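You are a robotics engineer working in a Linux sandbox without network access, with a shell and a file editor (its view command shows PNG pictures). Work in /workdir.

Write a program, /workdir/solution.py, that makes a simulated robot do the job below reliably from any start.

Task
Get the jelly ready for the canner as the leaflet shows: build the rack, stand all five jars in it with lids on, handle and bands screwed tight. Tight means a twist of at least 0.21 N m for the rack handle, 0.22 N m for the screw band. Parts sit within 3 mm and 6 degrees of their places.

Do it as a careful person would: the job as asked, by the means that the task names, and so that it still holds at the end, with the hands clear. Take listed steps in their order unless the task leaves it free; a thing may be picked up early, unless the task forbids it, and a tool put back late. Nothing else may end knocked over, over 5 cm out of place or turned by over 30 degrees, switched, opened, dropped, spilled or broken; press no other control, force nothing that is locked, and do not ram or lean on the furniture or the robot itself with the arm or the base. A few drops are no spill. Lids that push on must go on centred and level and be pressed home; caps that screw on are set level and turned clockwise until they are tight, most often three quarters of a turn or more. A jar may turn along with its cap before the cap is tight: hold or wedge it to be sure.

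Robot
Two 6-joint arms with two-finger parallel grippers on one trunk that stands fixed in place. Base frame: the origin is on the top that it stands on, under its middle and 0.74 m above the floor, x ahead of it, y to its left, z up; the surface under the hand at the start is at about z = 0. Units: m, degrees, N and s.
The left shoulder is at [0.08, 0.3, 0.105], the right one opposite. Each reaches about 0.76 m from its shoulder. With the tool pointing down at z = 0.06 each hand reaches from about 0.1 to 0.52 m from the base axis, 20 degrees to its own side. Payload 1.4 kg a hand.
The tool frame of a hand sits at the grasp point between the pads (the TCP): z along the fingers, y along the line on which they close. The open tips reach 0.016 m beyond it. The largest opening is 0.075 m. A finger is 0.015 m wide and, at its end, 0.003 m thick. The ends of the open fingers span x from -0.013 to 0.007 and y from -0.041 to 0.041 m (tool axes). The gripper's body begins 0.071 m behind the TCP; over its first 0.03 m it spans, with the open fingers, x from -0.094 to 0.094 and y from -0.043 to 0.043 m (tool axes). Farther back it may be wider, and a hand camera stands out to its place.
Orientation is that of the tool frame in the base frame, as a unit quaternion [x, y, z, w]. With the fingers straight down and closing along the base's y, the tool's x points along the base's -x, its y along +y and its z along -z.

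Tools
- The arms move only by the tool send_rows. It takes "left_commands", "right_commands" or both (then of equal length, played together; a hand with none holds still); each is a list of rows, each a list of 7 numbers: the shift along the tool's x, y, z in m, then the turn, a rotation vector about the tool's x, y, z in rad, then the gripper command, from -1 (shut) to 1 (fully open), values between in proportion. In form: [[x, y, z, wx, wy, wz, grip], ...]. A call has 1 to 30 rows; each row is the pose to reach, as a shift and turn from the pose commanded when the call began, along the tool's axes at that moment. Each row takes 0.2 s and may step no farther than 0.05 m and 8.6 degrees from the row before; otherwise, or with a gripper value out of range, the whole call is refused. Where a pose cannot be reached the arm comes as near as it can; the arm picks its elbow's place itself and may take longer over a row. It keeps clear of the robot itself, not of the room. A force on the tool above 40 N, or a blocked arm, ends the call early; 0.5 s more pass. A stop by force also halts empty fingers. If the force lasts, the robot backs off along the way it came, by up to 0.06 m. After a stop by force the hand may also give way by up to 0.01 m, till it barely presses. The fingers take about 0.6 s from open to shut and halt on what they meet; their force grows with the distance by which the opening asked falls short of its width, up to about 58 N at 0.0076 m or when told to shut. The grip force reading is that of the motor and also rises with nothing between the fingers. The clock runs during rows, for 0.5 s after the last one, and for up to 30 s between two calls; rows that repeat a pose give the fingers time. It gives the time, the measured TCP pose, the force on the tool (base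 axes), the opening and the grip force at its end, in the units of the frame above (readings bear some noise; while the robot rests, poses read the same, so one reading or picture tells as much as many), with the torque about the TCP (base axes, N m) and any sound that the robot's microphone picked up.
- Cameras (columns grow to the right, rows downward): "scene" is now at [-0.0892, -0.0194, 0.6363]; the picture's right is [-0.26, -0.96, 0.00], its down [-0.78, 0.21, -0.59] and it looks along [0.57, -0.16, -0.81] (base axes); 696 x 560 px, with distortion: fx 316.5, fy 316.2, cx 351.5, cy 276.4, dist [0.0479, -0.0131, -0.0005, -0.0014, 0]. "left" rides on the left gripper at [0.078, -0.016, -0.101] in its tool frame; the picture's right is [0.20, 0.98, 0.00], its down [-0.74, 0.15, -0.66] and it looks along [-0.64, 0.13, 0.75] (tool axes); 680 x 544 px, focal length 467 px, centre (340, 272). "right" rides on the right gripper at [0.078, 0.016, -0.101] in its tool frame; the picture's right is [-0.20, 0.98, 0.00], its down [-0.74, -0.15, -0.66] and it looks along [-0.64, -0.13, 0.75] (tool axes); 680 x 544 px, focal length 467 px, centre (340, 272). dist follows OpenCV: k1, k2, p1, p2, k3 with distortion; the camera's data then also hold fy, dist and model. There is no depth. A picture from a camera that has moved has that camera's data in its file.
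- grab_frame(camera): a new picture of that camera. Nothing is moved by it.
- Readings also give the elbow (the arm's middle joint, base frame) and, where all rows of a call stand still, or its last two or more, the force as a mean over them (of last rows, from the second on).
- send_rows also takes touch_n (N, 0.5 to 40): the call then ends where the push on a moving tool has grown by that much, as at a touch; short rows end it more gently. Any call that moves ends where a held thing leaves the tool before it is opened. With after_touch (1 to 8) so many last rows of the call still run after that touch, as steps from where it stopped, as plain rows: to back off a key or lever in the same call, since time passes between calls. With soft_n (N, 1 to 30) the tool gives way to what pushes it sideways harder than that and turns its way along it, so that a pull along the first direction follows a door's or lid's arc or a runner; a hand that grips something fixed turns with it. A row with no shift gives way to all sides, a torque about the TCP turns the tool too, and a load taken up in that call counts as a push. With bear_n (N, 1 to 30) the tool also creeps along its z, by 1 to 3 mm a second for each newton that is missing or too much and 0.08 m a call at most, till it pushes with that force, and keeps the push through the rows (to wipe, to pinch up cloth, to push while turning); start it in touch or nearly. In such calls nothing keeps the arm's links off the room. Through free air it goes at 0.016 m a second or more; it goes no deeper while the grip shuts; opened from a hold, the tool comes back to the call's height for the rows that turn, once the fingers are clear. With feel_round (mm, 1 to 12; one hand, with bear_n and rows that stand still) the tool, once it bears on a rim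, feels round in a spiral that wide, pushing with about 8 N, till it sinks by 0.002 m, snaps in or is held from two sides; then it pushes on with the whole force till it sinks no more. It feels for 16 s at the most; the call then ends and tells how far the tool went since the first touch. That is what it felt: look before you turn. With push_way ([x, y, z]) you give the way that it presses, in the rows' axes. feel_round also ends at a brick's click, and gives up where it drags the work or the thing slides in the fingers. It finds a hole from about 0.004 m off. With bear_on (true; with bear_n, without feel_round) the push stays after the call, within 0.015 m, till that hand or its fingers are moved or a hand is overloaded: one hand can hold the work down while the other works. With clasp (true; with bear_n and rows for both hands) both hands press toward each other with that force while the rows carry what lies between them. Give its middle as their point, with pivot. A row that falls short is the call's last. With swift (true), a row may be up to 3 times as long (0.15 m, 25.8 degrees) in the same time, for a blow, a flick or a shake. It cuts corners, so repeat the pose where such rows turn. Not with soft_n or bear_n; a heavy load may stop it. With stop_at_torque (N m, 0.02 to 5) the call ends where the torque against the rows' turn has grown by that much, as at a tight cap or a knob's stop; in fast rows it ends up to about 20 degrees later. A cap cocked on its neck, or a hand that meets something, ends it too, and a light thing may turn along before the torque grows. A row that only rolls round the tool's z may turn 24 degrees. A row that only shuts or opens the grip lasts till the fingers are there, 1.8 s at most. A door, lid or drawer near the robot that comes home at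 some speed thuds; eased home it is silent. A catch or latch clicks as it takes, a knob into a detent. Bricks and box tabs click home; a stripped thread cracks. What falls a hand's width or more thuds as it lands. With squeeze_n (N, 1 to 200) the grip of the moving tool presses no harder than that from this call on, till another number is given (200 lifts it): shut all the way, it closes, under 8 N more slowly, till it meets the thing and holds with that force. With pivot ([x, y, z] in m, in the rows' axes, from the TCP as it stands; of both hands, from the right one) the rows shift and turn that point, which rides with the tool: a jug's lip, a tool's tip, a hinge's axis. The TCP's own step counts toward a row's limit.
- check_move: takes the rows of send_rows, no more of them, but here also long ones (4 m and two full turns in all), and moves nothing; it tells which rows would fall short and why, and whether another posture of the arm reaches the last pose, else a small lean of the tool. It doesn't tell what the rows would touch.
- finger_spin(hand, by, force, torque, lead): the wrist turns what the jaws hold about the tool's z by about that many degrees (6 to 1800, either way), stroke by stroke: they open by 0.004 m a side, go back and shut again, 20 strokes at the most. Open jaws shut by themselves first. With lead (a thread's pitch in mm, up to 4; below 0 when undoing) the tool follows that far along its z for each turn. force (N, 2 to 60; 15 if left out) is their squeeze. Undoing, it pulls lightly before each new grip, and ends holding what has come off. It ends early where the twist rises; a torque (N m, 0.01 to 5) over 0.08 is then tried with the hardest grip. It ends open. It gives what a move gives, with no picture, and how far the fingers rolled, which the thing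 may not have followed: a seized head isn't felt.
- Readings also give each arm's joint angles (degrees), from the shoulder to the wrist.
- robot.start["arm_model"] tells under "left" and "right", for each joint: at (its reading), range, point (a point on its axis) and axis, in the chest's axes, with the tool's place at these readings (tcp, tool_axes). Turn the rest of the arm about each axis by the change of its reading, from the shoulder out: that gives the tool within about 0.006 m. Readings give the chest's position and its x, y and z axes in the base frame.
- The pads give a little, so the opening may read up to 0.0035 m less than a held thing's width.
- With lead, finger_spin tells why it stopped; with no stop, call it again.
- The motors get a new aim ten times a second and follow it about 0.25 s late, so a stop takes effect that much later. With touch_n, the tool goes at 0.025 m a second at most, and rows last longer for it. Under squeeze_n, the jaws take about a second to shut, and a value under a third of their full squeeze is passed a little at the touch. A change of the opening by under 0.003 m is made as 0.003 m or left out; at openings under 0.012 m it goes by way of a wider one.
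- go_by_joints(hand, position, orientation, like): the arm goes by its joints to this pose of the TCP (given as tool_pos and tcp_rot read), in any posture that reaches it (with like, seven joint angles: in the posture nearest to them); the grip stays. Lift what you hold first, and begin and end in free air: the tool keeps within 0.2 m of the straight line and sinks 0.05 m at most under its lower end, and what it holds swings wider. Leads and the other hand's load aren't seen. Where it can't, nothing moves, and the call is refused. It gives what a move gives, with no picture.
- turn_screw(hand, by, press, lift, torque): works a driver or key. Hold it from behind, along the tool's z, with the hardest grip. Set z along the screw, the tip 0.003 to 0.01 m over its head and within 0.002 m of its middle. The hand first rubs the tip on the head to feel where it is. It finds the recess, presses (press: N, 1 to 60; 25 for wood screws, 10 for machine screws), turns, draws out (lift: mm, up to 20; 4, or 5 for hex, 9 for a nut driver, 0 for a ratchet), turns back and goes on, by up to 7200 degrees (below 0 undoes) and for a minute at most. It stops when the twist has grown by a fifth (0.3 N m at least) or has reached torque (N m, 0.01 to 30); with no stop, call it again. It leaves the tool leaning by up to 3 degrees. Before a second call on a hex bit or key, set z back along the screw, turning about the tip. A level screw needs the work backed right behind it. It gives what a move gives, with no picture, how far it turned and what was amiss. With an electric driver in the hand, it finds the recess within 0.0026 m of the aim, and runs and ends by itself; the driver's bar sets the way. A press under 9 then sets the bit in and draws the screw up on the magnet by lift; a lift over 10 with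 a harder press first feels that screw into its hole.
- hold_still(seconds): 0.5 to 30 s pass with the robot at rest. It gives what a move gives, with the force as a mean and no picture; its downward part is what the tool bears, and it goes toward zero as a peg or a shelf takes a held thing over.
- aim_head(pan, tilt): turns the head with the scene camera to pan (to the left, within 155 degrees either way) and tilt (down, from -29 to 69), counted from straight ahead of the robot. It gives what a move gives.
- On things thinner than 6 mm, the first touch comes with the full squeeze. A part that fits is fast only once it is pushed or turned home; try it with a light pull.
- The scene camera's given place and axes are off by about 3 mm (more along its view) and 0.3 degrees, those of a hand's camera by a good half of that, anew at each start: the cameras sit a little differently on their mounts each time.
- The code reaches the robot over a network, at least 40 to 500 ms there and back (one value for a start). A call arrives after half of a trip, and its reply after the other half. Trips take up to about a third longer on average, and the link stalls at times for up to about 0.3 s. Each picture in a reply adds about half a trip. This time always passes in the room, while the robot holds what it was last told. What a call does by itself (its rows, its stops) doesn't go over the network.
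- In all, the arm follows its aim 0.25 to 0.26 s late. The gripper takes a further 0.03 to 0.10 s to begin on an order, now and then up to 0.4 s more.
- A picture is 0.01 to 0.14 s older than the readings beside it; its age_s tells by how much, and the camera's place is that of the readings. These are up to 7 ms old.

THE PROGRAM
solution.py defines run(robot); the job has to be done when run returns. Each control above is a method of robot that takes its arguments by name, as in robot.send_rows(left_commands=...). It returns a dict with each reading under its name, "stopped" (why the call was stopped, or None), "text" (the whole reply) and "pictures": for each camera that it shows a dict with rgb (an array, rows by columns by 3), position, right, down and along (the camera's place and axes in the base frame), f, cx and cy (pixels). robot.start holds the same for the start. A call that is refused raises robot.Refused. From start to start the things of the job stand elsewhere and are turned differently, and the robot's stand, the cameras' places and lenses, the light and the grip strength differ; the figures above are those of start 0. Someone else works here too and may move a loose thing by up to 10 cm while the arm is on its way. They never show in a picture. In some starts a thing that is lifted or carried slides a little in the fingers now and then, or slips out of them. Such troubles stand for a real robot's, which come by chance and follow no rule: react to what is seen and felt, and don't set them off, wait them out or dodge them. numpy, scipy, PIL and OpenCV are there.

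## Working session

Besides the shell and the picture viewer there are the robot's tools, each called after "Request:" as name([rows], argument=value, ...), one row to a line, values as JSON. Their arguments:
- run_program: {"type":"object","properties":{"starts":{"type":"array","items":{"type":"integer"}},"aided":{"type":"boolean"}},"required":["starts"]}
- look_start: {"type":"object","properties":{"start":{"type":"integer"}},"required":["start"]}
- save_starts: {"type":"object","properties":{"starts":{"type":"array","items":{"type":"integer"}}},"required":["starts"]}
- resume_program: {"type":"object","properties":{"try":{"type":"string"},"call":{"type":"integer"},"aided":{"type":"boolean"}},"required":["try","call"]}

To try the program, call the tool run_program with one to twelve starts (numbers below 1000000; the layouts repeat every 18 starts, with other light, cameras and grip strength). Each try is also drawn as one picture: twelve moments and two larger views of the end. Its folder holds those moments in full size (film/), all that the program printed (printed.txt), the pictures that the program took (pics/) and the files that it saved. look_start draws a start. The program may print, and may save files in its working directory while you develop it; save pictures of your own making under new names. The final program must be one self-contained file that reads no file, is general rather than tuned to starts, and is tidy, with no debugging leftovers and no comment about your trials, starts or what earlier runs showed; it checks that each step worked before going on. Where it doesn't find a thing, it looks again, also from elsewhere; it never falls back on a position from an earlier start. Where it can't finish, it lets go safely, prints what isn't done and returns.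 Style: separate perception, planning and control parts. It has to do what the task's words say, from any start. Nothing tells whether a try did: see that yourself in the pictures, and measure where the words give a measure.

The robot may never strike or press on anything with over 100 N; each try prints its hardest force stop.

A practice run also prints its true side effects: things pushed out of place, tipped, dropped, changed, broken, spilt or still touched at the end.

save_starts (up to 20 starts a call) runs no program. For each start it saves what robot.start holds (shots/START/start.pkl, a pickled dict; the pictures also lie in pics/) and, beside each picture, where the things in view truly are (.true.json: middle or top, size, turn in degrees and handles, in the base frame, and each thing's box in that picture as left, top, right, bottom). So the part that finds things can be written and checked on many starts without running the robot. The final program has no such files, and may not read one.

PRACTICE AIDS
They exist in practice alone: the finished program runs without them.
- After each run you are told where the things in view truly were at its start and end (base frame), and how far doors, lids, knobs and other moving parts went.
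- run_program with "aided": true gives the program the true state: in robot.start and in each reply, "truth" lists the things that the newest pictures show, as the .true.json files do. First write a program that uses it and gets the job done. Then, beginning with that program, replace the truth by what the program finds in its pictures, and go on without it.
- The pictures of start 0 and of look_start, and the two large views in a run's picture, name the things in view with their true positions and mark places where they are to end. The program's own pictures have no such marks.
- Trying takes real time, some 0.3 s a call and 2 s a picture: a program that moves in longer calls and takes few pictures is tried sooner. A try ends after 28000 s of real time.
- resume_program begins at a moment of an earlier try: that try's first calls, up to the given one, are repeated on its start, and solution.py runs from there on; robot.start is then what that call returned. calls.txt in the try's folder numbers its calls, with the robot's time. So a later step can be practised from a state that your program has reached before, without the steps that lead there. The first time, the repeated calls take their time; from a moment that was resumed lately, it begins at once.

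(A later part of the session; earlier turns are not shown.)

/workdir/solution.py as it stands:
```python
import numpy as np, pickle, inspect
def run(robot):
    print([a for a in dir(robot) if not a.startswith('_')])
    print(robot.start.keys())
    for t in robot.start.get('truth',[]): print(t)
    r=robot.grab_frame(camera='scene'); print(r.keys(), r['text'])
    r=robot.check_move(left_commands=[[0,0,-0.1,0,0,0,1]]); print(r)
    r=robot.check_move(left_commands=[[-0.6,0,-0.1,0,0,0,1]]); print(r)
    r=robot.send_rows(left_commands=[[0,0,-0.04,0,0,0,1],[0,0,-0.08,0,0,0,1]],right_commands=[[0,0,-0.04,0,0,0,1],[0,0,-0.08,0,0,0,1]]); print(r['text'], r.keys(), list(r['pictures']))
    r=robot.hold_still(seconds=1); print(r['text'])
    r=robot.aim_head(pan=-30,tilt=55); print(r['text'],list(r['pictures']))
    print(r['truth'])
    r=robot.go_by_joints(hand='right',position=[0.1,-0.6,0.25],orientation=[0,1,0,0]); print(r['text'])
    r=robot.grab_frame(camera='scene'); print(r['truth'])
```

```bash
cd /workdir; ls -R runs/003_start0; cut -c1-900 runs/003_start0/printed.txt; cat runs/003_start0/calls.txt
```

```text
runs/003_start0:
calls.txt
film
film.png
pics
printed.txt
solution.py

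runs/003_start0/film:
00_0s.png
01_0s.png
02_0s.png
03_0s.png
04_0s.png
05_0s.png
06_6s.png
07_6s.png
08_6s.png
09_6s.png
10_7s.png
11_7s.png

runs/003_start0/pics:
000_left.json
000_left.png
000_right.json
000_right.png
000_scene.json
000_scene.png
001_scene.json
001_scene.png
['Refused', 'start']
dict_keys(['stopped', 'text', 't', 'left_tool_pos', 'left_tcp_rot', 'left_wrist_force', 'left_torque', 'left_gripper_width', 'left_grasp_force', 'left_joint angles', 'left_elbow', 'right_tool_pos', 'right_tcp_rot', 'right_wrist_force', 'right_torque', 'right_gripper_width', 'right_grasp_force', 'right_joint angles', 'right_elbow', 'chest position', 'chest axes', 'head pan, tilt', 'truth', 'pictures', 'arm_model'])
{'name': 'canning rack plate', 'centre': [0.323, -0.193, 0.026], 'size': [0.208, 0.208, 0.053], 'yaw': 8.0, 'tilt': 0, 'foot_top_z': [0.0, 0.053]}
{'name': 'rack spacer', 'centre': [0.484, -0.102, 0.013], 'size': [0.02, 0.02, 0.026], 'yaw': -142.0, 'tilt': 0, 'foot_top_z': [0.0, 0.026]}
{'name': 'jar divider', 'centre': [0.406, -0.475, 0.015], 'size': [0.188, 0.183, 0.014], 'yaw': -90.0, 'tilt': 0, 'foot_top_z': [0.008, 0.022]}
{'name': 'small jelly jar', 'centre': [0.472, 0.203, 0.039], 'size': [0.052, 0.052, 0.062], 'yaw': -90.0, 'tilt': 0, 'foot_top_z': [0.008, 0.07]}
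{'name': 'flat jar lid', 'centre': [0.397, 0.027, 0.019], 'size': [0.044, 0.044, 0.004], 'yaw': -90.0, 'tilt': 0, 'foot_top_z': [0.017, 0.021]}
{'name': 'small jelly jar', 'centre': [0.472, 0.115, 0.039], 'size': [0.052, 0.052, 0.062], 'yaw': -90.0, 'tilt': 0, 'foot_top_z': [0.008, 0.07]}
{'name': 'flat jar lid', 'centre': [0.322, 0.203, 0.019], 'size': [0.044, 0.044, 0.004], 'yaw': -90.0, 'tilt': 0, 'foot_top_z': [0.017, 0.021]}
{'name': 'small jelly jar', 'centre': [0.495, 0.01, 0.039], 'size': [0.052, 0.052, 0.062], 'yaw': 158.0, 'tilt': 0, 'foot_top_z': [0.008, 0.07]}
{'name': 'flat jar lid', 'centre': [0.322, 0.115, 0.019], 'size': [0.044, 0.044, 0.004], 'yaw': -90.0, 'tilt': 0, 'foot_top_z': [0.017, 0.021]}
{'name': 'small jelly jar', 'centre': [0.397, 0.203, 0.039], 'size': [0.052, 0.052, 0.062], 'yaw': -90.0, 'tilt': 0, 'foot_top_z': [0.008, 0.07]}
{'name': 'flat jar lid', 'centre': [0.322, 0.027, 0.019], 'size': [0.044, 0.044, 0.004], 'yaw': -90.0, 'tilt': 0, 'foot_top_z': [0.017, 0.021]}
{'name': 'small jelly jar', 'centre': [0.397, 0.115, 0.039], 'size': [0.052, 0.052, 0.062], 'yaw': -90.0, 'tilt': 0, 'foot_top_z': [0.008, 0.07]}
{'name': 'flat jar lid', 'centre': [0.247, 0.203, 0.019], 'size': [0.044, 0.044, 0.004], 'yaw': -90.0, 'tilt': 0, 'foot_top_z': [0.017, 0.021]}
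{'name': 'screw band', 'centre': [0.141, 0.092, 0.007], 'size': [0.05, 0.05, 0.014], 'yaw': 70.0, 'tilt': 0, 'foot_top_z': [0.0, 0.014]}
{'name': 'screw band', 'centre': [0.147, 0.004, 0.007], 'size': [0.05, 0.05, 0.014], 'yaw': -56.0, 'tilt': 0, 'foot_top_z': [0.0, 0.014]}
{'name': 'screw band', 'centre': [0.254, -0.546, 0.015], 'size': [0.05, 0.05, 0.014], 'yaw': 3.0, 'tilt': 0, 'foot_top_z': [0.008, 0.022]}
dict_keys(['stopped', 'text', 'taken', 'truth', 'pictures']) taken
{'stopped': None, 'text': 'left hand would fall short: row 1 (row 1: joint 4 at its end (1 is at the shoulder); short by 0.066 m and 0.0 degrees; no clear posture reaches the last pose from here; it does with the tool turned by [0.0, -15.0, 0.0] degrees about the base axes)', 'left hand would fall short': 'row 1 (row 1: joint 4 at its end (1 is at the shoulder); short by 0.066 m and 0.0 degrees; no clear posture reaches the last pose from here; it does with the tool turned by [0.0, -15.0, 0.0] degrees about the base axes)', 'truth': [{'name': 'canning rack plate', 'centre': [0.323, -0.193, 0.026], 'size': [0.208, 0.208, 0.053], 'yaw': 8.0, 'tilt': 0, 'foot_top_z': [0.0, 0.053]}, {'name': 'rack spacer', 'centre': [0.484, -0.102, 0.013], 'size': [0.02, 0.02, 0.026], 'yaw': -142.0, 'tilt': 0, 'foot_top_z': [0.0, 0.026]}, {'name': 'jar divider', 'centre': [0.406, -0.475, 0.015], 'size': [0.1
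{'stopped': None, 'text': 'left hand would fall short: row 1 (row 1: joint 4 at its end (1 is at the shoulder); short by 0.563 m and 0.0 degrees; no clear posture reaches the last pose from here)', 'left hand would fall short': 'row 1 (row 1: joint 4 at its end (1 is at the shoulder); short by 0.563 m and 0.0 degrees; no clear posture reaches the last pose from here)', 'truth': [{'name': 'canning rack plate', 'centre': [0.323, -0.193, 0.026], 'size': [0.208, 0.208, 0.053], 'yaw': 8.0, 'tilt': 0, 'foot_top_z': [0.0, 0.053]}, {'name': 'rack spacer', 'centre': [0.484, -0.102, 0.013], 'size': [0.02, 0.02, 0.026], 'yaw': -142.0, 'tilt': 0, 'foot_top_z': [0.0, 0.026]}, {'name': 'jar divider', 'centre': [0.406, -0.475, 0.015], 'size': [0.188, 0.183, 0.014], 'yaw': -90.0, 'tilt': 0, 'foot_top_z': [0.008, 0.022]}, {'name': 'small jelly jar', 'centre': [0.472, 0.203, 0.039], 'size': [0.052, 0.052,
t: 2.4
left_tool_pos: [0.3984, 0.2955, 0.1536]
left_tcp_rot: [-0.002, 1.0, -0.005, 0.004]
left_wrist_force: [-7.7, -0.4, -3.8]
left_torque: [-0.03, -0.12, 0.01]
left_gripper_width: 0.075
left_grasp_force: 0.1
left_joint angles: [0.4, 25.4, 0.0, 66.7, 87.4, 89.4, 0.6]
left_elbow: [0.1931, 0.2988, 0.344]
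left hand out of reach, approached as far as the arm can: row 1 (row 1: joint 4 at its end (1 is at the shoulder); short by 0.006 m and 0.0 degrees)
right_tool_pos: [0.397, -0.2957, 0.1467]
right_tcp_rot: [0.003, 1.0, 0.004, -0.009]
right_wrist_force: [-7.3, 0.5, -3.5]
right_torque: [0.01, -0.11, -0.03]
right_gripper_width: 0.075
right_grasp_force: 0.0
right_joint angles: [0.4, 26.3, 0.0, 67.3, 87.5, 89.5, 0.7]
right_elbow: [0.1971, -0.299, 0.3418]
right hand out of reach, approached as far as the arm can: row 1 (row 1: joint 4 at its end (1 is at the shoulder); short by 0.017 m and 0.0 degrees)
left joints allow a turn about the tool's z of: [120.0, -120.0]
right joints allow a turn about the tool's z of: [120.0, -120.0]
chest position: [-0.0001, -0.0, 0.1049]
chest axes: [[1.0, 0.0, 0.0], [0.0, 1.0, 0.0], [0.0, 0.0, 1.0]]
head pan, tilt: [-15.4, 53.7] dict_keys(['stopped', 'text', 't', 'left_tool_pos', 'left_tcp_rot', 'left_wrist_force', 'left_torque', 'left_gripper_width', 'left_grasp_force', 'left_joint angles', 'left_elbow', 'left hand out of reach, approached as far as the arm can', 'right_tool_pos', 'right_tcp_rot', 'right_wrist_force', 'right_torque', 'right_gripper_width', 'right_grasp_force', 'right_joint angles', 'right_elbow', 'right hand out of reach, approached as far as the arm can', "left joints allow a turn about the tool's z of", "right joints allow a turn about the tool's z of", 'chest position', 'chest axes', 'head pan, tilt', 'truth', 'pictures']) []
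t: 4.4
left_tool_pos: [0.3987, 0.2951, 0.1533]
left_tcp_rot: [-0.002, 1.0, -0.005, 0.004]
left_wrist_force: [-3.6, 0.6, -2.0]
left_mean force: [-4.13, 0.01, -2.06]
left_torque: [0.0, -0.07, -0.01]
left_gripper_width: 0.075
left_grasp_force: 0.0
left_joint angles: [0.4, 25.4, 0.0, 66.7, 87.3, 89.4, 0.6]
left_elbow: [0.1931, 0.299, 0.343]
right_tool_pos: [0.3975, -0.2952, 0.1469]
right_tcp_rot: [0.003, 1.0, 0.004, -0.008]
right_wrist_force: [-3.5, 0.5, -2.3]
right_mean force: [-3.62, -0.08, -1.75]
right_torque: [0.02, -0.11, 0.0]
right_gripper_width: 0.075
right_grasp_force: 0.1
right_joint angles: [0.4, 26.3, 0.0, 67.2, 87.4, 89.5, 0.7]
right_elbow: [0.1971, -0.299, 0.3418]
chest position: [-0.0001, -0.0, 0.1049]
chest axes: [[1.0, 0.0, 0.0], [0.0, 1.0, 0.0], [0.0, 0.0, 1.0]]
head pan, tilt: [-15.4, 53.7]
t: 6.0
left_tool_pos: [0.3988, 0.2951, 0.1533]
left_tcp_rot: [-0.002, 1.0, -0.005, 0.004]
left_wrist_force: [-4.0, -1.2, -1.2]
left_torque: [0.03, -0.05, -0.01]
left_gripper_width: 0.075
left_grasp_force: 0.0
left_joint angles: [0.4, 25.5, 0.0, 66.7, 87.3, 89.4, 0.6]
left_elbow: [0.1931, 0.299, 0.343]
right_tool_pos: [0.3973, -0.2953, 0.147]
right_tcp_rot: [0.003, 1.0, 0.004, -0.008]
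right_wrist_force: [-3.4, 0.4, -2.2]
right_torque: [-0.01, -0.06, 0.02]
right_gripper_width: 0.075
right_grasp_force: 0.1
right_joint angles: [0.4, 26.3, 0.0, 67.2, 87.4, 89.5, 0.7]
right_elbow: [0.1971, -0.299, 0.3418]
chest position: [-0.0001, -0.0, 0.1049]
chest axes: [[1.0, 0.0, 0.0], [0.0, 1.0, 0.0], [0.0, 0.0, 1.0]]
head pan, tilt: [-29.9, 55.1] []
[{'name': 'canning rack plate', 'centre': [0.323, -0.193, 0.026], 'size': [0.208, 0.208, 0.053], 'yaw': 8.0, 'tilt': 0, 'foot_top_z': [0.0, 0.053]}, {'name': 'rack spacer', 'centre': [0.484, -0.102, 0.013], 'size': [0.02, 0.02, 0.026], 'yaw': -142.0, 'tilt': 0, 'foot_top_z': [0.0, 0.026]}, {'name': 'jar divider', 'centre': [0.406, -0.475, 0.015], 'size': [0.188, 0.183, 0.014], 'yaw': -90.0, 'tilt': 0, 'foot_top_z': [0.008, 0.022]}, {'name': 'small jelly jar', 'centre': [0.472, 0.203, 0.039], 'size': [0.052, 0.052, 0.062], 'yaw': -90.0, 'tilt': 0, 'foot_top_z': [0.008, 0.07]}, {'name': 'flat jar lid', 'centre': [0.397, 0.027, 0.019], 'size': [0.044, 0.044, 0.004], 'yaw': -90.0, 'tilt': 0, 'foot_top_z': [0.017, 0.021]}, {'name': 'small jelly jar', 'centre': [0.472, 0.115, 0.039], 'size': [0.052, 0.052, 0.062], 'yaw': -90.0, 'tilt': 0, 'foot_top_z': [0.008, 0.07]}, {'name': 'flat jar lid', 
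Traceback (most recent call last):
  File "solution.py", line 13, in run
    r=robot.go_by_joints(hand='right',position=[0.1,-0.6,0.25],orientation=[0,1,0,0]); print(r['text'])
Refused: it found no way there; nothing moved
1 0.3 s grab_frame
2 0.9 s check_move
3 1.3 s check_move
4 2.4 s send_rows
5 4.4 s hold_still
6 6.0 s aim_head
```

View /workdir/runs/003_start0/film.png

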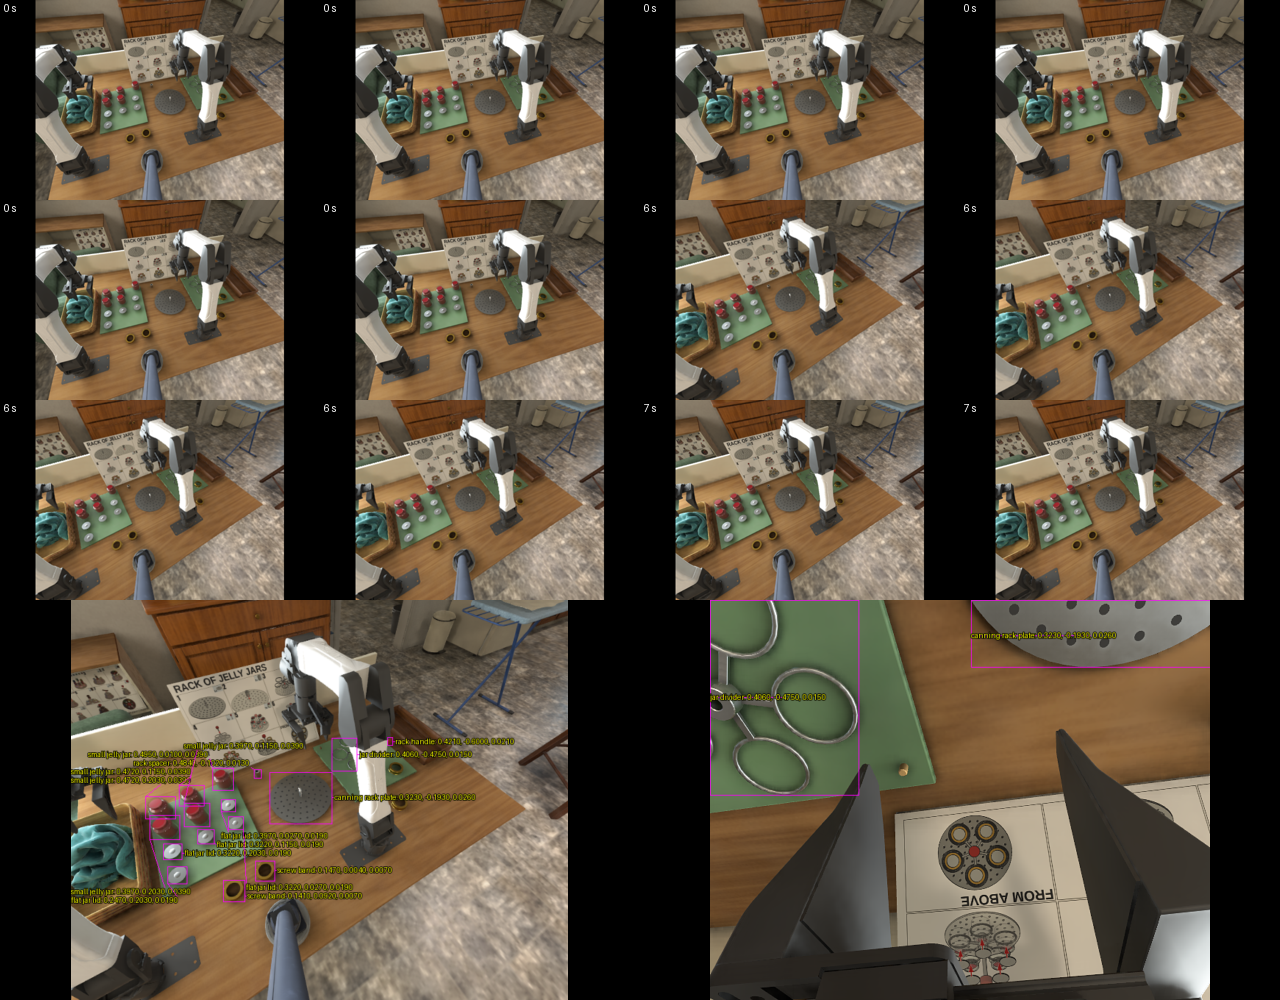

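```bash
cd /workdir; mkdir -p dev; cat > dev/fitkin.py <<'EOF'
import pickle, numpy as np
from scipy.spatial.transform import Rotation as Rot
np.set_printoptions(precision=4,suppress=True,linewidth=150)
# bring model to zero config
for side in ['left','right']:
    P=[];A=[];T=[];X=[];ch=[]
    for i in range(18):
        s=pickle.load(open(f'shots/{i}/start.pkl','rb'))
        m=s['arm_model'][side]
        p=np.array(m['point']);a=np.array(m['axis']);t=np.array(m['tcp']);x=np.array(m['tool_axes'])
        at=np.radians(m['at'])-np.radians([0,0,0,90,90,90,0])
        for j in range(7):
            if j==2: continue
            R=Rot.from_rotvec(-at[j]*a[j]/np.linalg.norm(a[j])).as_matrix()
            p[j+1:]=(p[j+1:]-p[j])@R.T+p[j]; a[j+1:]=a[j+1:]@R.T; t=R@(t-p[j])+p[j]; x=x@R.T
        P.append(p);A.append(a);T.append(t);X.append(x);ch.append(s['chest position'])
    print(side); print(np.mean(P,0),np.std(P,0).max()); print(np.mean(A,0)); print(np.mean(T,0),np.std(T,0)); print(np.mean(X,0),np.mean(ch,0))
EOF
python3 dev/fitkin.py
```

```text
left
[[ 0.06    0.3    -0.0409]
 [ 0.08    0.3    -0.    ]
 [ 0.08    0.3    -0.    ]
 [ 0.08    0.3     0.264 ]
 [ 0.325   0.3     0.324 ]
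 [ 0.3645  0.3     0.25  ]
 [ 0.325   0.3     0.2147]] 4.050162202310232e-05
[[ 0.  0. -1.]
 [ 0.  1.  0.]
 [ 0.  0.  0.]
 [ 0.  1. -0.]
 [ 0.  1.  0.]
 [ 1. -0.  0.]
 [-0.  0.  1.]]
[0.281  0.3    0.0837] [0. 0. 0.]
[[-1.  0. -0.]
 [ 0.  1. -0.]
 [ 0. -0. -1.]] [-0.    -0.     0.105]
right
[[ 0.06   -0.3    -0.0409]
 [ 0.08   -0.3    -0.    ]
 [ 0.08   -0.3    -0.    ]
 [ 0.08   -0.3     0.264 ]
 [ 0.325  -0.3     0.324 ]
 [ 0.3645 -0.3     0.25  ]
 [ 0.325  -0.3     0.2147]] 3.967238163206624e-05
[[ 0.  0.  1.]
 [-0.  1.  0.]
 [ 0.  0.  0.]
 [-0.  1. -0.]
 [-0.  1.  0.]
 [-1. -0.  0.]
 [-0.  0. -1.]]
[ 0.281  -0.3     0.0837] [0. 0. 0.]
[[-1. -0.  0.]
 [ 0.  1.  0.]
 [-0.  0. -1.]] [-0.    -0.     0.105]
```

```bash
cd /workdir; cat > dev/kin.py <<'EOF'
import numpy as np
from scipy.spatial.transform import Rotation as Rot

UP = np.array([0.0, 0.0, 1.0])
DOWN_AXES = np.diag([-1.0, 1.0, -1.0])
JOINT_AXES = np.array([[0, 0, 1], [0, 1, 0], [0, 1, 0], [0, 1, 0], [-1, 0, 0], [0, 0, -1]], float)
JOINT_POINTS = np.array([[0, 0, 0], [.02, 0, .105], [.02, 0, .369], [.265, 0, .429], [.265, 0, .355], [.265, 0, .355]])
HOME_TCP = np.array([.221, 0, .1887])
JOINT_LOW = np.radians([-148, -88, -88, -178, -88, -118])
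JOINT_HIGH = np.radians([148, 118, 85, -2, 88, 118])
BASES = {'left': np.array([.06, .3, 0]), 'right': np.array([.06, -.3, 0])}

def rot(v):
    return Rot.from_rotvec(np.asarray(v, float)).as_matrix()
def rotvec(R):
    return Rot.from_matrix(R).as_rotvec()
def pose(R, p):
    T = np.eye(4); T[:3, :3] = R; T[:3, 3] = p
    return T
def inv(T):
    return pose(T[:3, :3].T, -T[:3, :3].T @ T[:3, 3])
def joints_of(side, angles):
    a = np.radians(np.array(angles, float)[[0, 1, 3, 4, 5, 6]] - [0, 0, 90, 90, 90, 0])
    return a * ([-1, 1, 1, 1, -1, -1] if side == 'left' else 1)
def fk(side, q, frames=False):
    T = pose(np.eye(3), BASES[side]); F = []
    for a, p, x in zip(JOINT_AXES, JOINT_POINTS, q):
        R = rot(a * x)
        T = T @ pose(R, p - R @ p); F.append(T)
    T = T @ pose(DOWN_AXES, HOME_TCP)
    return (T, F) if frames else T
def jac(side, q):
    T, F = fk(side, q, True); J = np.zeros((6, 6))
    for i in range(6):
        a = F[i][:3, :3] @ JOINT_AXES[i]; p = F[i][:3, :3] @ JOINT_POINTS[i] + F[i][:3, 3]
        J[:3, i] = np.cross(a, T[:3, 3] - p); J[3:, i] = a
    return J
def ik(side, T):
    w = T[:3, 3] + T[:3, :3] @ [-.044, 0, -.1663] - BASES[side]
    q1 = np.arctan2(w[1], w[0])
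    M = rot([0, 0, -q1]) @ T[:3, :3] @ DOWN_AXES
    phi = np.arctan2(M[0, 2], M[2, 2]); q5 = np.arcsin(np.clip(M[1, 2], -1, 1)); q6 = -np.arctan2(M[1, 0], M[1, 1])
    r = np.hypot(w[0], w[1]) + .074 * np.sin(phi) - .02; h = w[2] + .074 * np.cos(phi) - .105
    a, b = .264, np.hypot(.245, .06)
    c = (r * r + h * h - a * a - b * b) / (2 * a * b)
    if abs(c) > 1: return None
    bend = np.arccos(c)
    q2 = np.arctan2(r, h) - np.arctan2(b * np.sin(bend), a + b * np.cos(bend))
    q3 = bend - np.arctan2(.245, .06)
    return np.array([q1, q2, q3, phi - q2 - q3, q5, q6])
def margin(side, T):
    q = ik(side, T)
    return -1.0 if q is None else float(np.min(np.minimum(q - JOINT_LOW, JOINT_HIGH - q)))
def tool_pose(p, yaw=0.0, lean=0.0, toward=None):
    """fingers down, camera looking along yaw; lean tips the fingers toward the bearing `toward`"""
    toward = yaw if toward is None else toward
    L = rot(np.radians(lean) * np.array([np.sin(np.radians(toward)), -np.cos(np.radians(toward)), 0]))
    return pose(L @ rot([0, 0, np.radians(yaw)]) @ DOWN_AXES, p)
def read_pose(side, r):
    return pose(Rot.from_quat(r[side + '_tcp_rot']).as_matrix(), r[side + '_tool_pos'])
EOF
cat > dev/exp_base.py <<'EOF'
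import pickle, time
class Rig:
    def __init__(s, robot):
        s.robot = robot; s.log = []; s.r = robot.start; s.npic = 0
        s.cmd = {k: read_pose(k, robot.start) for k in BASES}; s.grip = {k: 1.0 for k in BASES}
    def call(s, name, tag=None, **kw):
        r = getattr(s.robot, name)(**kw)
        if 't' in r: s.r = r
        e = {k: v for k, v in r.items() if k != 'pictures'}
        if r.get('pictures'):
            s.npic += 1
            e['pic'] = {c: {k: v for k, v in p.items() if k != 'rgb'} for c, p in r['pictures'].items()}; e['npic'] = s.npic
            e['read'] = {k: v for k, v in s.r.items() if k not in ('pictures', 'truth')}
        e.update(name=name, kw=kw, tag=tag, cmd={k: v.copy() for k, v in s.cmd.items()})
        s.log.append(e)
        return r
    def save(s):
        pickle.dump(s.log, open('log.pkl', 'wb'))
    def rows(s, side, poses, grip=None, tag=None, **kw):
        if grip is not None: s.grip[side] = grip
        r = None
        for i in range(0, len(poses), 30):
            C = inv(s.cmd[side]); rows = []
            for P in poses[i:i + 30]:
                D = C @ P; rows.append([float(x) for x in (*D[:3, 3], *rotvec(D[:3, :3]), s.grip[side])])
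            s.cmd[side] = poses[i:i + 30][-1].copy()
            r = s.call('send_rows', tag=tag, **{side + '_commands': rows}, **kw)
            if r['stopped'] or any('reach' in k for k in r): print('NOTE', tag, r['stopped'], [(k, r[k]) for k in r if 'reach' in k])
            if r['stopped']: break
        return r
    def line(s, A, B, step=.03, deg=7):
        d = B[:3, 3] - A[:3, 3]; w = rotvec(A[:3, :3].T @ B[:3, :3])
        n = int(max(1, np.ceil(np.linalg.norm(d) / step), np.ceil(np.degrees(np.linalg.norm(w)) / deg)))
        return [pose(A[:3, :3] @ rot(w * k / n), A[:3, 3] + d * k / n) for k in range(1, n + 1)]
    def move(s, side, T, step=.03, hold=1, **kw):
        return s.rows(side, s.line(s.cmd[side], T, step) + [T] * hold, **kw)
    def jmove(s, side, T, hold=1, **kw):
        a, b = ik(side, s.cmd[side]), ik(side, T)
        n = 1
        while True:
            P = [fk(side, a + (b - a) * k / n) for k in range(n + 1)]
            if all(np.linalg.norm((inv(x) @ y)[:3, 3]) < .04 and np.linalg.norm(rotvec((inv(x) @ y)[:3, :3])) < .14 for x, y in zip(P, P[1:])): break
            n += 1
        return s.rows(side, P[1:] + [T] * hold, **kw)
    def goto(s, side, T, **kw):
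        s.cmd[side] = T.copy()
        return s.call('go_by_joints', hand=side, position=[float(x) for x in T[:3, 3]], orientation=[float(x) for x in Rot.from_matrix(T[:3, :3]).as_quat()], **kw)
    def snap(s, cam, tag=None):
        r = s.call('grab_frame', tag=tag, camera=cam)
        print('pic', s.npic, cam, tag)
        return r['pictures'][cam]
EOF
cat > dev/e1.py <<'EOF'
def run(robot):
    R = Rig(robot)
    try:
        for side, sg in (('right', -1), ('left', 1)):
            r = R.goto(side, tool_pose([.36, sg * .3, .14])); print(r['text'])
        def view(side, p, yaw=0, lean=0, toward=None, tag=None):
            T = tool_pose(p, yaw, lean, toward); m = margin(side, T)
            if m < 0.01: print('unreachable', p, yaw, lean, m); return
            R.jmove(side, T, tag=tag); R.snap(side, tag)
        view('right', [.25, -.2, .13], 0, tag='plate')
        view('right', [.28, -.19, .08], 0, tag='plate')
        view('right', [.30, -.19, .075], 40, tag='plate')
        view('right', [.32, -.22, .10], 90, tag='plate')
        view('right', [.32, -.16, .10], -70, tag='plate')
        view('right', [.29, -.19, .10], 0, 25, tag='plate')
        view('right', [.32, -.19, .09], 0, -20, tag='plate')
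        view('right', [.46, -.11, .10], 25, tag='spacer')
        view('right', [.48, -.104, .05], 25, tag='spacer')
        view('right', [.40, -.2, .13], 0)
        view('right', [.34, -.46, .13], -20, tag='divider')
        view('right', [.395, -.472, .05], -20, tag='divider')
        view('right', [.37, -.57, .12], -40, tag='handle')
        view('right', [.41, -.59, .07], -40, tag='handle')
        view('right', [.25, -.54, .12], -50, tag='band')
        view('right', [.254, -.546, .05], -50, tag='band')
        view('right', [.25, -.54, .12], -50, tag='band')
        view('right', [.0, -.6, .15], -90, tag='park')
        R.snap('scene')
        view('left', [.30, .13, .14], -20, tag='jars')
        view('left', [.39, .118, .10], -20, tag='jars')
        view('left', [.24, .2, .12], -20, tag='lids')
        view('left', [.247, .203, .045], -20, tag='lids')
        view('left', [.24, .2, .12], -20, tag='lids')
        view('left', [.14, .10, .12], -60, tag='band')
        view('left', [.141, .092, .04], -60, tag='band')
        view('left', [.14, .10, .12], -60, tag='band')
        view('left', [.3, .0, .15], -45, tag='')
        view('left', [.45, -.1, .22], -20, 45, tag='leaflet')
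        R.snap('scene')
    finally:
        R.save()
EOF
cat dev/kin.py dev/exp_base.py dev/e1.py > solution.py
python3 - <<'EOF'
import sys; sys.path.insert(0,'dev')
from kin import *
import pickle
for i in (0,1):
  s=pickle.load(open(f'shots/{i}/start.pkl','rb'))
  for side in BASES:
    q=joints_of(side,s[side+'_joint angles']); T=fk(side,q); print(np.round(T-read_pose(side,s),4)[:3].ravel(), np.abs(ik(side,T)-q).max())
q=np.array([.3,.5,-.2,-.6,.3,1.]); print(ik('left',fk('left',q)))
EOF
```

```text
[-0.      0.0022  0.0004 -0.0001  0.0022  0.     -0.0004 -0.0002 -0.0004
 -0.0004  0.     -0.0001] 4.440892098500626e-16
[-0.     -0.0006  0.0002  0.0001 -0.0006 -0.      0.0004 -0.0003 -0.0002
  0.0005 -0.     -0.0001] 4.440892098500626e-16
[-0.      0.0026 -0.0001  0.0002  0.0026 -0.      0.002  -0.      0.0001
  0.002   0.      0.0004] 6.38378239159465e-16
[ 0.     -0.0006 -0.0006  0.0002 -0.0006  0.     -0.     -0.0002  0.0005
 -0.      0.     -0.0005] 1.0547118733938987e-15
[ 0.3  0.5 -0.2 -0.6  0.3  1. ]
```

Request:
run_program(starts=[0], aided=true)

```text
start 0: the program ran to its end; ended at 64 s after 46 calls; force stops 0; side effects: none; picture: runs/004_start0/film.png
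truly, at the start (base frame, m): canning rack plate middle [0.323, -0.193, 0.026], turned 8.0 degrees; rack spacer middle [0.484, -0.102, 0.013], turned -142.0 degrees; jar divider middle [0.406, -0.475, 0.015], turned -90.0 degrees; small jelly jar middle [0.472, 0.203, 0.039], turned -90.0 degrees; flat jar lid middle [0.397, 0.027, 0.019], turned -90.0 degrees; small jelly jar middle [0.472, 0.115, 0.039], turned -90.0 degrees; flat jar lid middle [0.322, 0.203, 0.019], turned -90.0 degrees; small jelly jar middle [0.495, 0.01, 0.039], turned 158.0 degrees; flat jar lid middle [0.322, 0.115, 0.019], turned -90.0 degrees; small jelly jar middle [0.397, 0.203, 0.039], turned -90.0 degrees; flat jar lid middle [0.322, 0.027, 0.019], turned -90.0 degrees; small jelly jar middle [0.397, 0.115, 0.039], turned -90.0 degrees; flat jar lid middle [0.247, 0.203, 0.019], turned -90.0 degrees; screw band middle [0.141, 0.092, 0.007], turned 70.0 degrees; screw band middle [0.147, 0.004, 0.007], turned -56.0 degrees; screw band middle [0.254, -0.546, 0.015], turned 3.0 degrees
truly, at the end (base frame, m): canning rack plate middle [0.323, -0.193, 0.026], turned 8.0 degrees; rack spacer middle [0.484, -0.102, 0.013], turned -142.0 degrees; jar divider middle [0.406, -0.475, 0.015], turned -90.0 degrees; small jelly jar middle [0.472, 0.115, 0.039], turned -90.0 degrees; flat jar lid middle [0.322, 0.203, 0.019], turned -90.0 degrees; small jelly jar middle [0.495, 0.01, 0.039], turned 158.0 degrees; flat jar lid middle [0.322, 0.115, 0.019], turned -90.0 degrees; flat jar lid middle [0.322, 0.027, 0.019], turned -90.0 degrees; small jelly jar middle [0.377, 0.138, 0.039], turned -90.0 degrees; flat jar lid middle [0.247, 0.203, 0.019], turned -90.0 degrees; rack handle middle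 [0.421, -0.6, 0.021], turned 9.0 degrees; screw band middle [0.141, 0.092, 0.007], turned 70.0 degrees; screw band middle [0.147, 0.004, 0.007], turned -56.0 degrees; screw band middle [0.22, -0.441, 0.015], turned -2.0 degrees; screw band middle [0.254, -0.546, 0.015], turned 3.0 degrees; screw band middle [0.135, -0.462, 0.007], turned 129.0 degrees
t: 1.1
left_tool_pos: [0.3987, 0.2945, 0.1186]
left_tcp_rot: [-0.001, 1.0, -0.005, -0.002]
left_wrist_force: [0.4, -0.7, -0.6]
left_torque: [0.01, -0.03, -0.01]
left_gripper_width: 0.075
left_grasp_force: 0.1
left_joint angles: [0.5, 25.0, 0.0, 75.5, 79.7, 89.4, 0.6]
left_elbow: [0.192, 0.2991, 0.344]
right_tool_pos: [0.3605, -0.2976, 0.1388]
right_tcp_rot: [0.0, 1.0, 0.002, -0.005]
right_wrist_force: [5.7, -0.2, 2.6]
right_torque: [0.05, 0.07, -0.03]
right_gripper_width: 0.075
right_grasp_force: 0.1
right_joint angles: [0.3, 16.6, 0.0, 82.4, 81.6, 89.7, 0.2]
right_elbow: [0.1559, -0.3, 0.358]
chest position: [-0.0001, -0.0, 0.1049]
chest axes: [[1.0, 0.0, 0.0], [0.0, 1.0, 0.0], [0.0, 0.0, 1.0]]
head pan, tilt: [-15.4, 53.7]
t: 2.4
left_tool_pos: [0.3647, 0.2976, 0.1379]
left_tcp_rot: [-0.002, 1.0, -0.004, 0.002]
left_wrist_force: [4.8, -0.8, 1.0]
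left_torque: [-0.02, 0.0, 0.03]
left_gripper_width: 0.075
left_grasp_force: 0.2
left_joint angles: [0.2, 16.9, 0.0, 82.2, 80.8, 89.6, 0.4]
left_elbow: [0.1571, 0.3, 0.358]
right_tool_pos: [0.36, -0.2975, 0.1384]
right_tcp_rot: [0.0, 1.0, 0.002, -0.006]
right_wrist_force: [2.4, 0.1, 1.0]
right_torque: [0.05, 0.04, -0.02]
right_gripper_width: 0.075
right_grasp_force: 0.1
right_joint angles: [0.3, 16.7, 0.0, 82.5, 81.6, 89.7, 0.2]
right_elbow: [0.1559, -0.3, 0.358]
chest position: [-0.0001, -0.0, 0.1049]
chest axes: [[1.0, 0.0, 0.0], [0.0, 1.0, 0.0], [0.0, 0.0, 1.0]]
head pan, tilt: [-15.4, 53.7]
pic 1 right plate
pic 2 right plate
pic 3 right plate
pic 4 right plate
pic 5 right plate
pic 6 right plate
unreachable [0.32, -0.19, 0.09] 0 -20 0.006233440719970777
unreachable [0.46, -0.11, 0.1] 25 0 -1.0
unreachable [0.48, -0.104, 0.05] 25 0 -1.0
pic 7 right None
pic 8 right divider
pic 9 right divider
unreachable [0.37, -0.57, 0.12] -40 0 -0.10633639636338171
unreachable [0.41, -0.59, 0.07] -40 0 -1.0
pic 10 right band
pic 11 right band
pic 12 right band
pic 13 right park
pic 14 scene None
pic 15 left jars
pic 16 left jars
pic 17 left lids
pic 18 left lids
pic 19 left lids
pic 20 left band
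pic 21 left band
pic 22 left band
unreachable [0.3, 0.0, 0.15] -45 0 -0.1306995370867317
unreachable [0.45, -0.1, 0.22] -20 45 -1.0
pic 23 scene None
```

```bash
cd /workdir; ls runs; ls runs/004_start0 ; cat runs/004_start0/printed.txt | cut -c1-300 | tail -60
```

```text
002_start15
003_start0
004_start0
calls.txt
film
film.png
log.pkl
pics
printed.txt
solution.py
right_tcp_rot: [0.0, 1.0, 0.002, -0.005]
right_wrist_force: [5.7, -0.2, 2.6]
right_torque: [0.05, 0.07, -0.03]
right_gripper_width: 0.075
right_grasp_force: 0.1
right_joint angles: [0.3, 16.6, 0.0, 82.4, 81.6, 89.7, 0.2]
right_elbow: [0.1559, -0.3, 0.358]
chest position: [-0.0001, -0.0, 0.1049]
chest axes: [[1.0, 0.0, 0.0], [0.0, 1.0, 0.0], [0.0, 0.0, 1.0]]
head pan, tilt: [-15.4, 53.7]
t: 2.4
left_tool_pos: [0.3647, 0.2976, 0.1379]
left_tcp_rot: [-0.002, 1.0, -0.004, 0.002]
left_wrist_force: [4.8, -0.8, 1.0]
left_torque: [-0.02, 0.0, 0.03]
left_gripper_width: 0.075
left_grasp_force: 0.2
left_joint angles: [0.2, 16.9, 0.0, 82.2, 80.8, 89.6, 0.4]
left_elbow: [0.1571, 0.3, 0.358]
right_tool_pos: [0.36, -0.2975, 0.1384]
right_tcp_rot: [0.0, 1.0, 0.002, -0.006]
right_wrist_force: [2.4, 0.1, 1.0]
right_torque: [0.05, 0.04, -0.02]
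right_gripper_width: 0.075
right_grasp_force: 0.1
right_joint angles: [0.3, 16.7, 0.0, 82.5, 81.6, 89.7, 0.2]
right_elbow: [0.1559, -0.3, 0.358]
chest position: [-0.0001, -0.0, 0.1049]
chest axes: [[1.0, 0.0, 0.0], [0.0, 1.0, 0.0], [0.0, 0.0, 1.0]]
head pan, tilt: [-15.4, 53.7]
pic 1 right plate
pic 2 right plate
pic 3 right plate
pic 4 right plate
pic 5 right plate
pic 6 right plate
unreachable [0.32, -0.19, 0.09] 0 -20 0.006233440719970777
unreachable [0.46, -0.11, 0.1] 25 0 -1.0
unreachable [0.48, -0.104, 0.05] 25 0 -1.0
pic 7 right None
pic 8 right divider
pic 9 right divider
unreachable [0.37, -0.57, 0.12] -40 0 -0.10633639636338171
unreachable [0.41, -0.59, 0.07] -40 0 -1.0
pic 10 right band
pic 11 right band
pic 12 right band
pic 13 right park
pic 14 scene None
pic 15 left jars
pic 16 left jars
pic 17 left lids
pic 18 left lids
pic 19 left lids
pic 20 left band
pic 21 left band
pic 22 left band
unreachable [0.3, 0.0, 0.15] -45 0 -0.1306995370867317
unreachable [0.45, -0.1, 0.22] -20 45 -1.0
pic 23 scene None
```

```bash
cd /workdir; ls runs/004_start0/pics | head -20; cat > dev/mont.py <<'EOF'
import sys, cv2, glob, numpy as np
# usage: mont.py run out cols scale n1 n2 ...
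run,out,cols,scale=sys.argv[1],sys.argv[2],int(sys.argv[3]),float(sys.argv[4])
run=glob.glob(f'/workdir/runs/{run}*')[0]
ims=[]
ns=[]
for a in sys.argv[5:]:
    if '-' in a: x,y=a.split('-'); ns+=list(range(int(x),int(y)+1))
    else: ns.append(int(a))
for n in ns:
    for f in sorted(glob.glob(f'{run}/pics/{n:03d}_*.png')):
        im=cv2.imread(f); c=np.zeros((560,696,3),np.uint8); c[:im.shape[0],:im.shape[1]]=im
        c=cv2.resize(c,None,fx=scale,fy=scale,interpolation=cv2.INTER_AREA)
        cv2.putText(c,str(n),(5,22),0,.7,(0,255,255),2); ims.append(c)
while len(ims)%cols: ims.append(np.zeros_like(ims[0]))
cv2.imwrite(f'/workdir/tmp/{out}.png',np.vstack([np.hstack(ims[i:i+cols]) for i in range(0,len(ims),cols)]))
EOF
python3 dev/mont.py 004 a 3 1 1-6; python3 dev/mont.py 004 b 3 1 8-12 14; python3 dev/mont.py 004 c 3 1 15-18 20 21
```

```text
000_left.json
000_left.png
000_right.json
000_right.png
000_scene.json
000_scene.png
004_right.json
004_right.png
007_right.json
007_right.png
009_right.json
009_right.png
012_right.json
012_right.png
015_right.json
015_right.png
017_right.json
017_right.png
020_right.json
020_right.png
```

View /workdir/tmp/a.png

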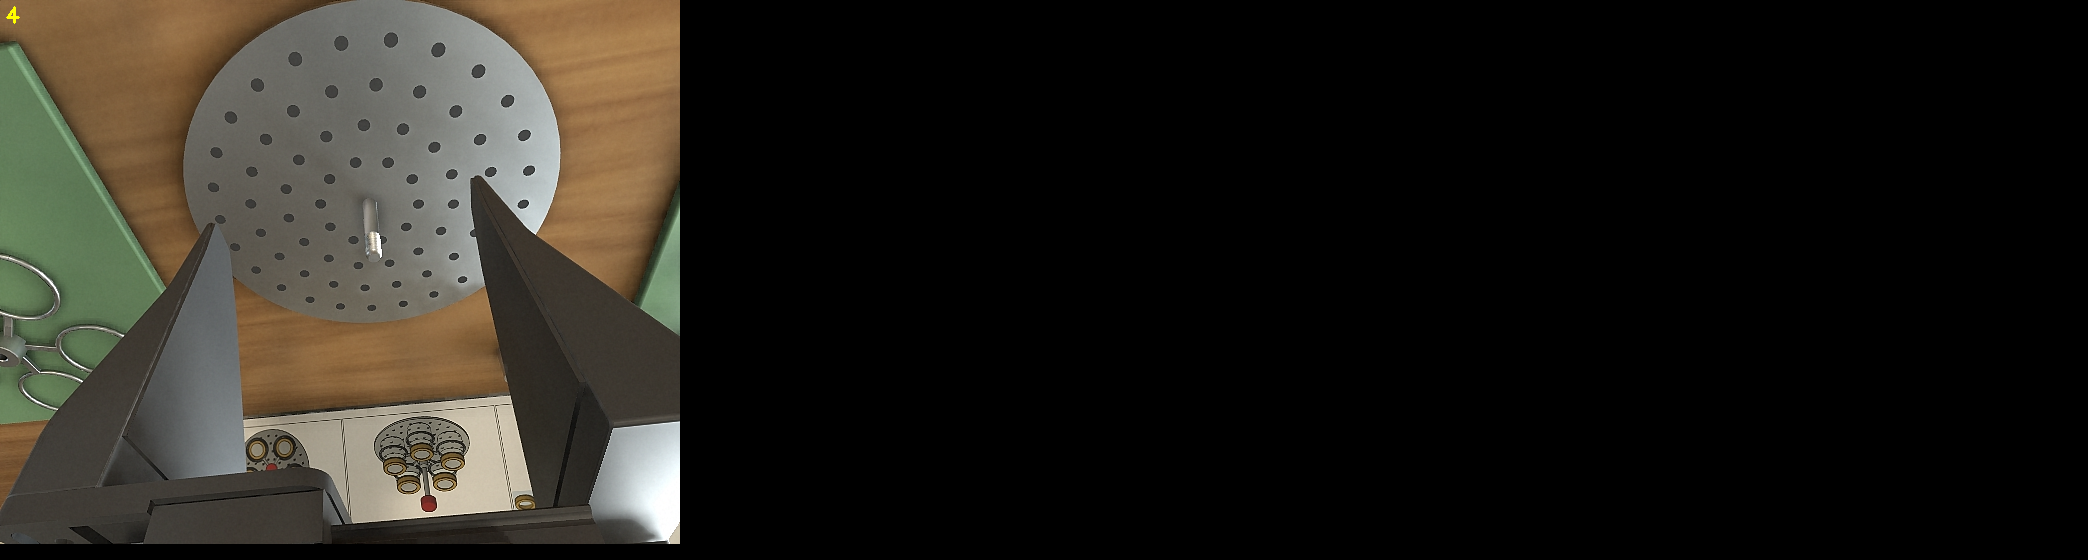

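View /workdir/tmp/b.png

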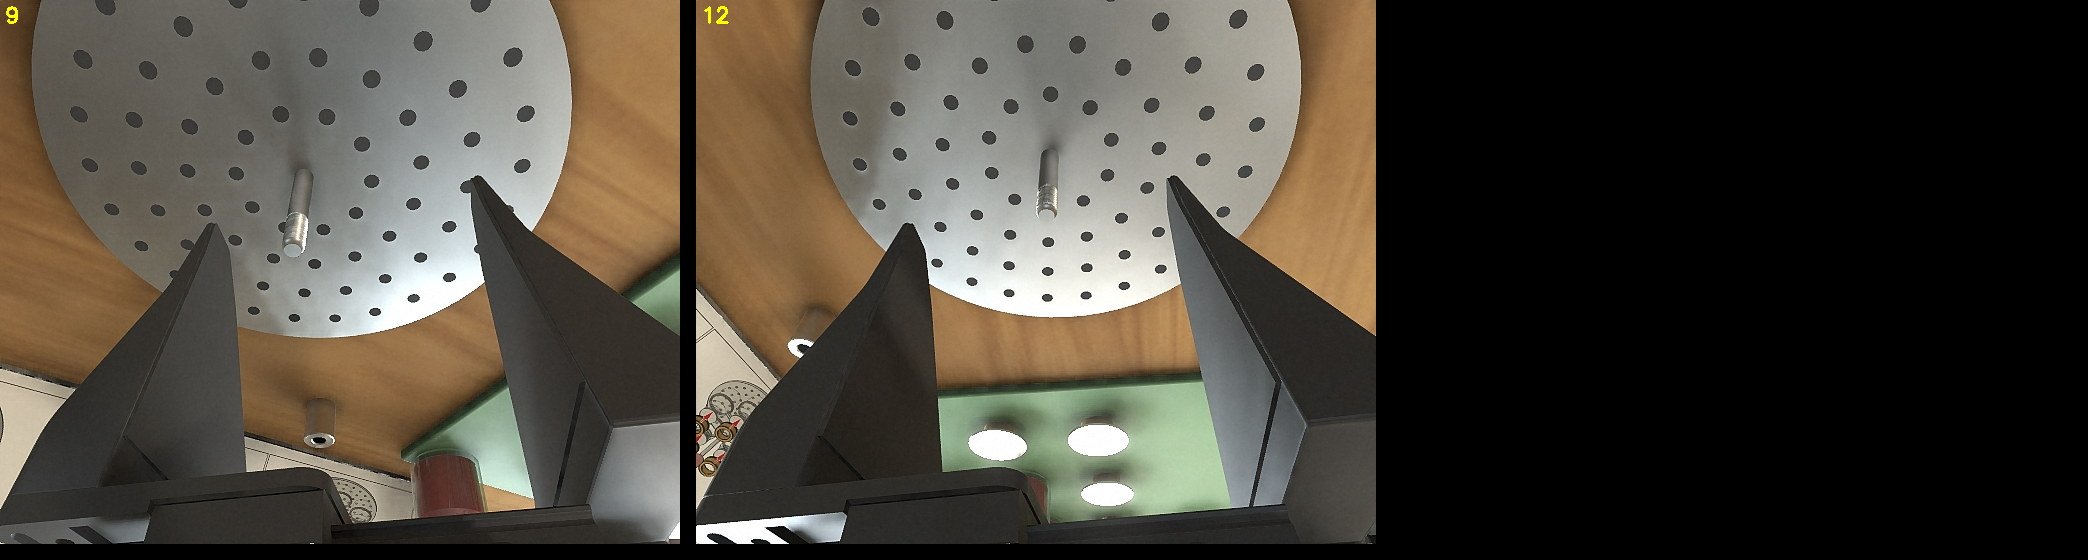

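View /workdir/tmp/c.png

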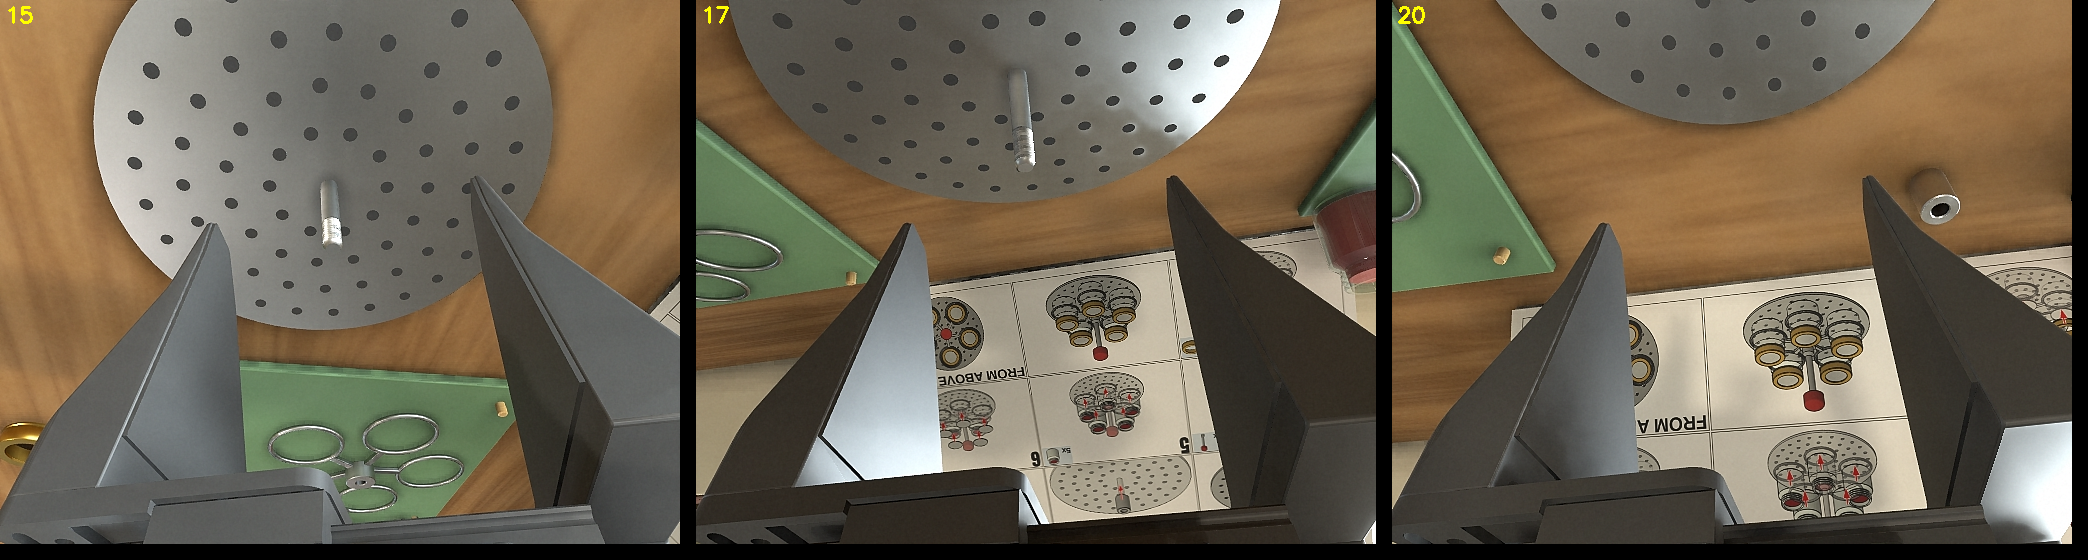

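```bash
cd /workdir; ls runs/004_start0/pics | grep png | tr '\n' ' '; cat runs/004_start0/calls.txt | head -8; cat > dev/mont.py <<'EOF'
import sys, cv2, glob, numpy as np, os
# usage: mont.py run out cols scale n1 n2 ...   (n = ordinal of the program's pictures, from 1)
run,out,cols,scale=sys.argv[1],sys.argv[2],int(sys.argv[3]),float(sys.argv[4])
run=sorted(glob.glob(f'/workdir/runs/{run}*'))[0]
fs=sorted([f for f in glob.glob(f'{run}/pics/*.png') if not os.path.basename(f).startswith('000_')],key=lambda f:os.path.getmtime(f)*0+int(os.path.basename(f).split('_')[0]))
ims=[];ns=[]
for a in sys.argv[5:]:
    if '-' in a: x,y=a.split('-'); ns+=list(range(int(x),int(y)+1))
    else: ns.append(int(a))
for n in ns:
    if n>len(fs): continue
    im=cv2.imread(fs[n-1]); c=np.zeros((560,696,3),np.uint8); c[:im.shape[0],:im.shape[1]]=im
    c=cv2.resize(c,None,fx=scale,fy=scale,interpolation=cv2.INTER_AREA)
    cv2.putText(c,str(n),(5,22),0,.7,(0,255,255),2); ims.append(c)
while len(ims)%cols: ims.append(np.zeros_like(ims[0]))
cv2.imwrite(f'/workdir/tmp/{out}.png',np.vstack([np.hstack(ims[i:i+cols]) for i in range(0,len(ims),cols)]))
EOF
python3 dev/mont.py 004 b 3 1 8-12 14; python3 dev/mont.py 004 c 3 1 15-18 20 21
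```

```text
000_left.png 000_right.png 000_scene.png 004_right.png 007_right.png 009_right.png 012_right.png 015_right.png 017_right.png 020_right.png 022_right.png 025_right.png 027_right.png 029_right.png 032_right.png 035_right.png 036_scene.png 038_left.png 040_left.png 043_left.png 045_left.png 048_left.png 050_left.png 053_left.png 055_left.png 056_scene.png 1 1.1 s go_by_joints
2 2.4 s go_by_joints
3 4.6 s send_rows
4 5.0 s grab_frame
5 6.8 s send_rows
6 7.2 s grab_frame
7 9.6 s send_rows
8 10.0 s grab_frame
```

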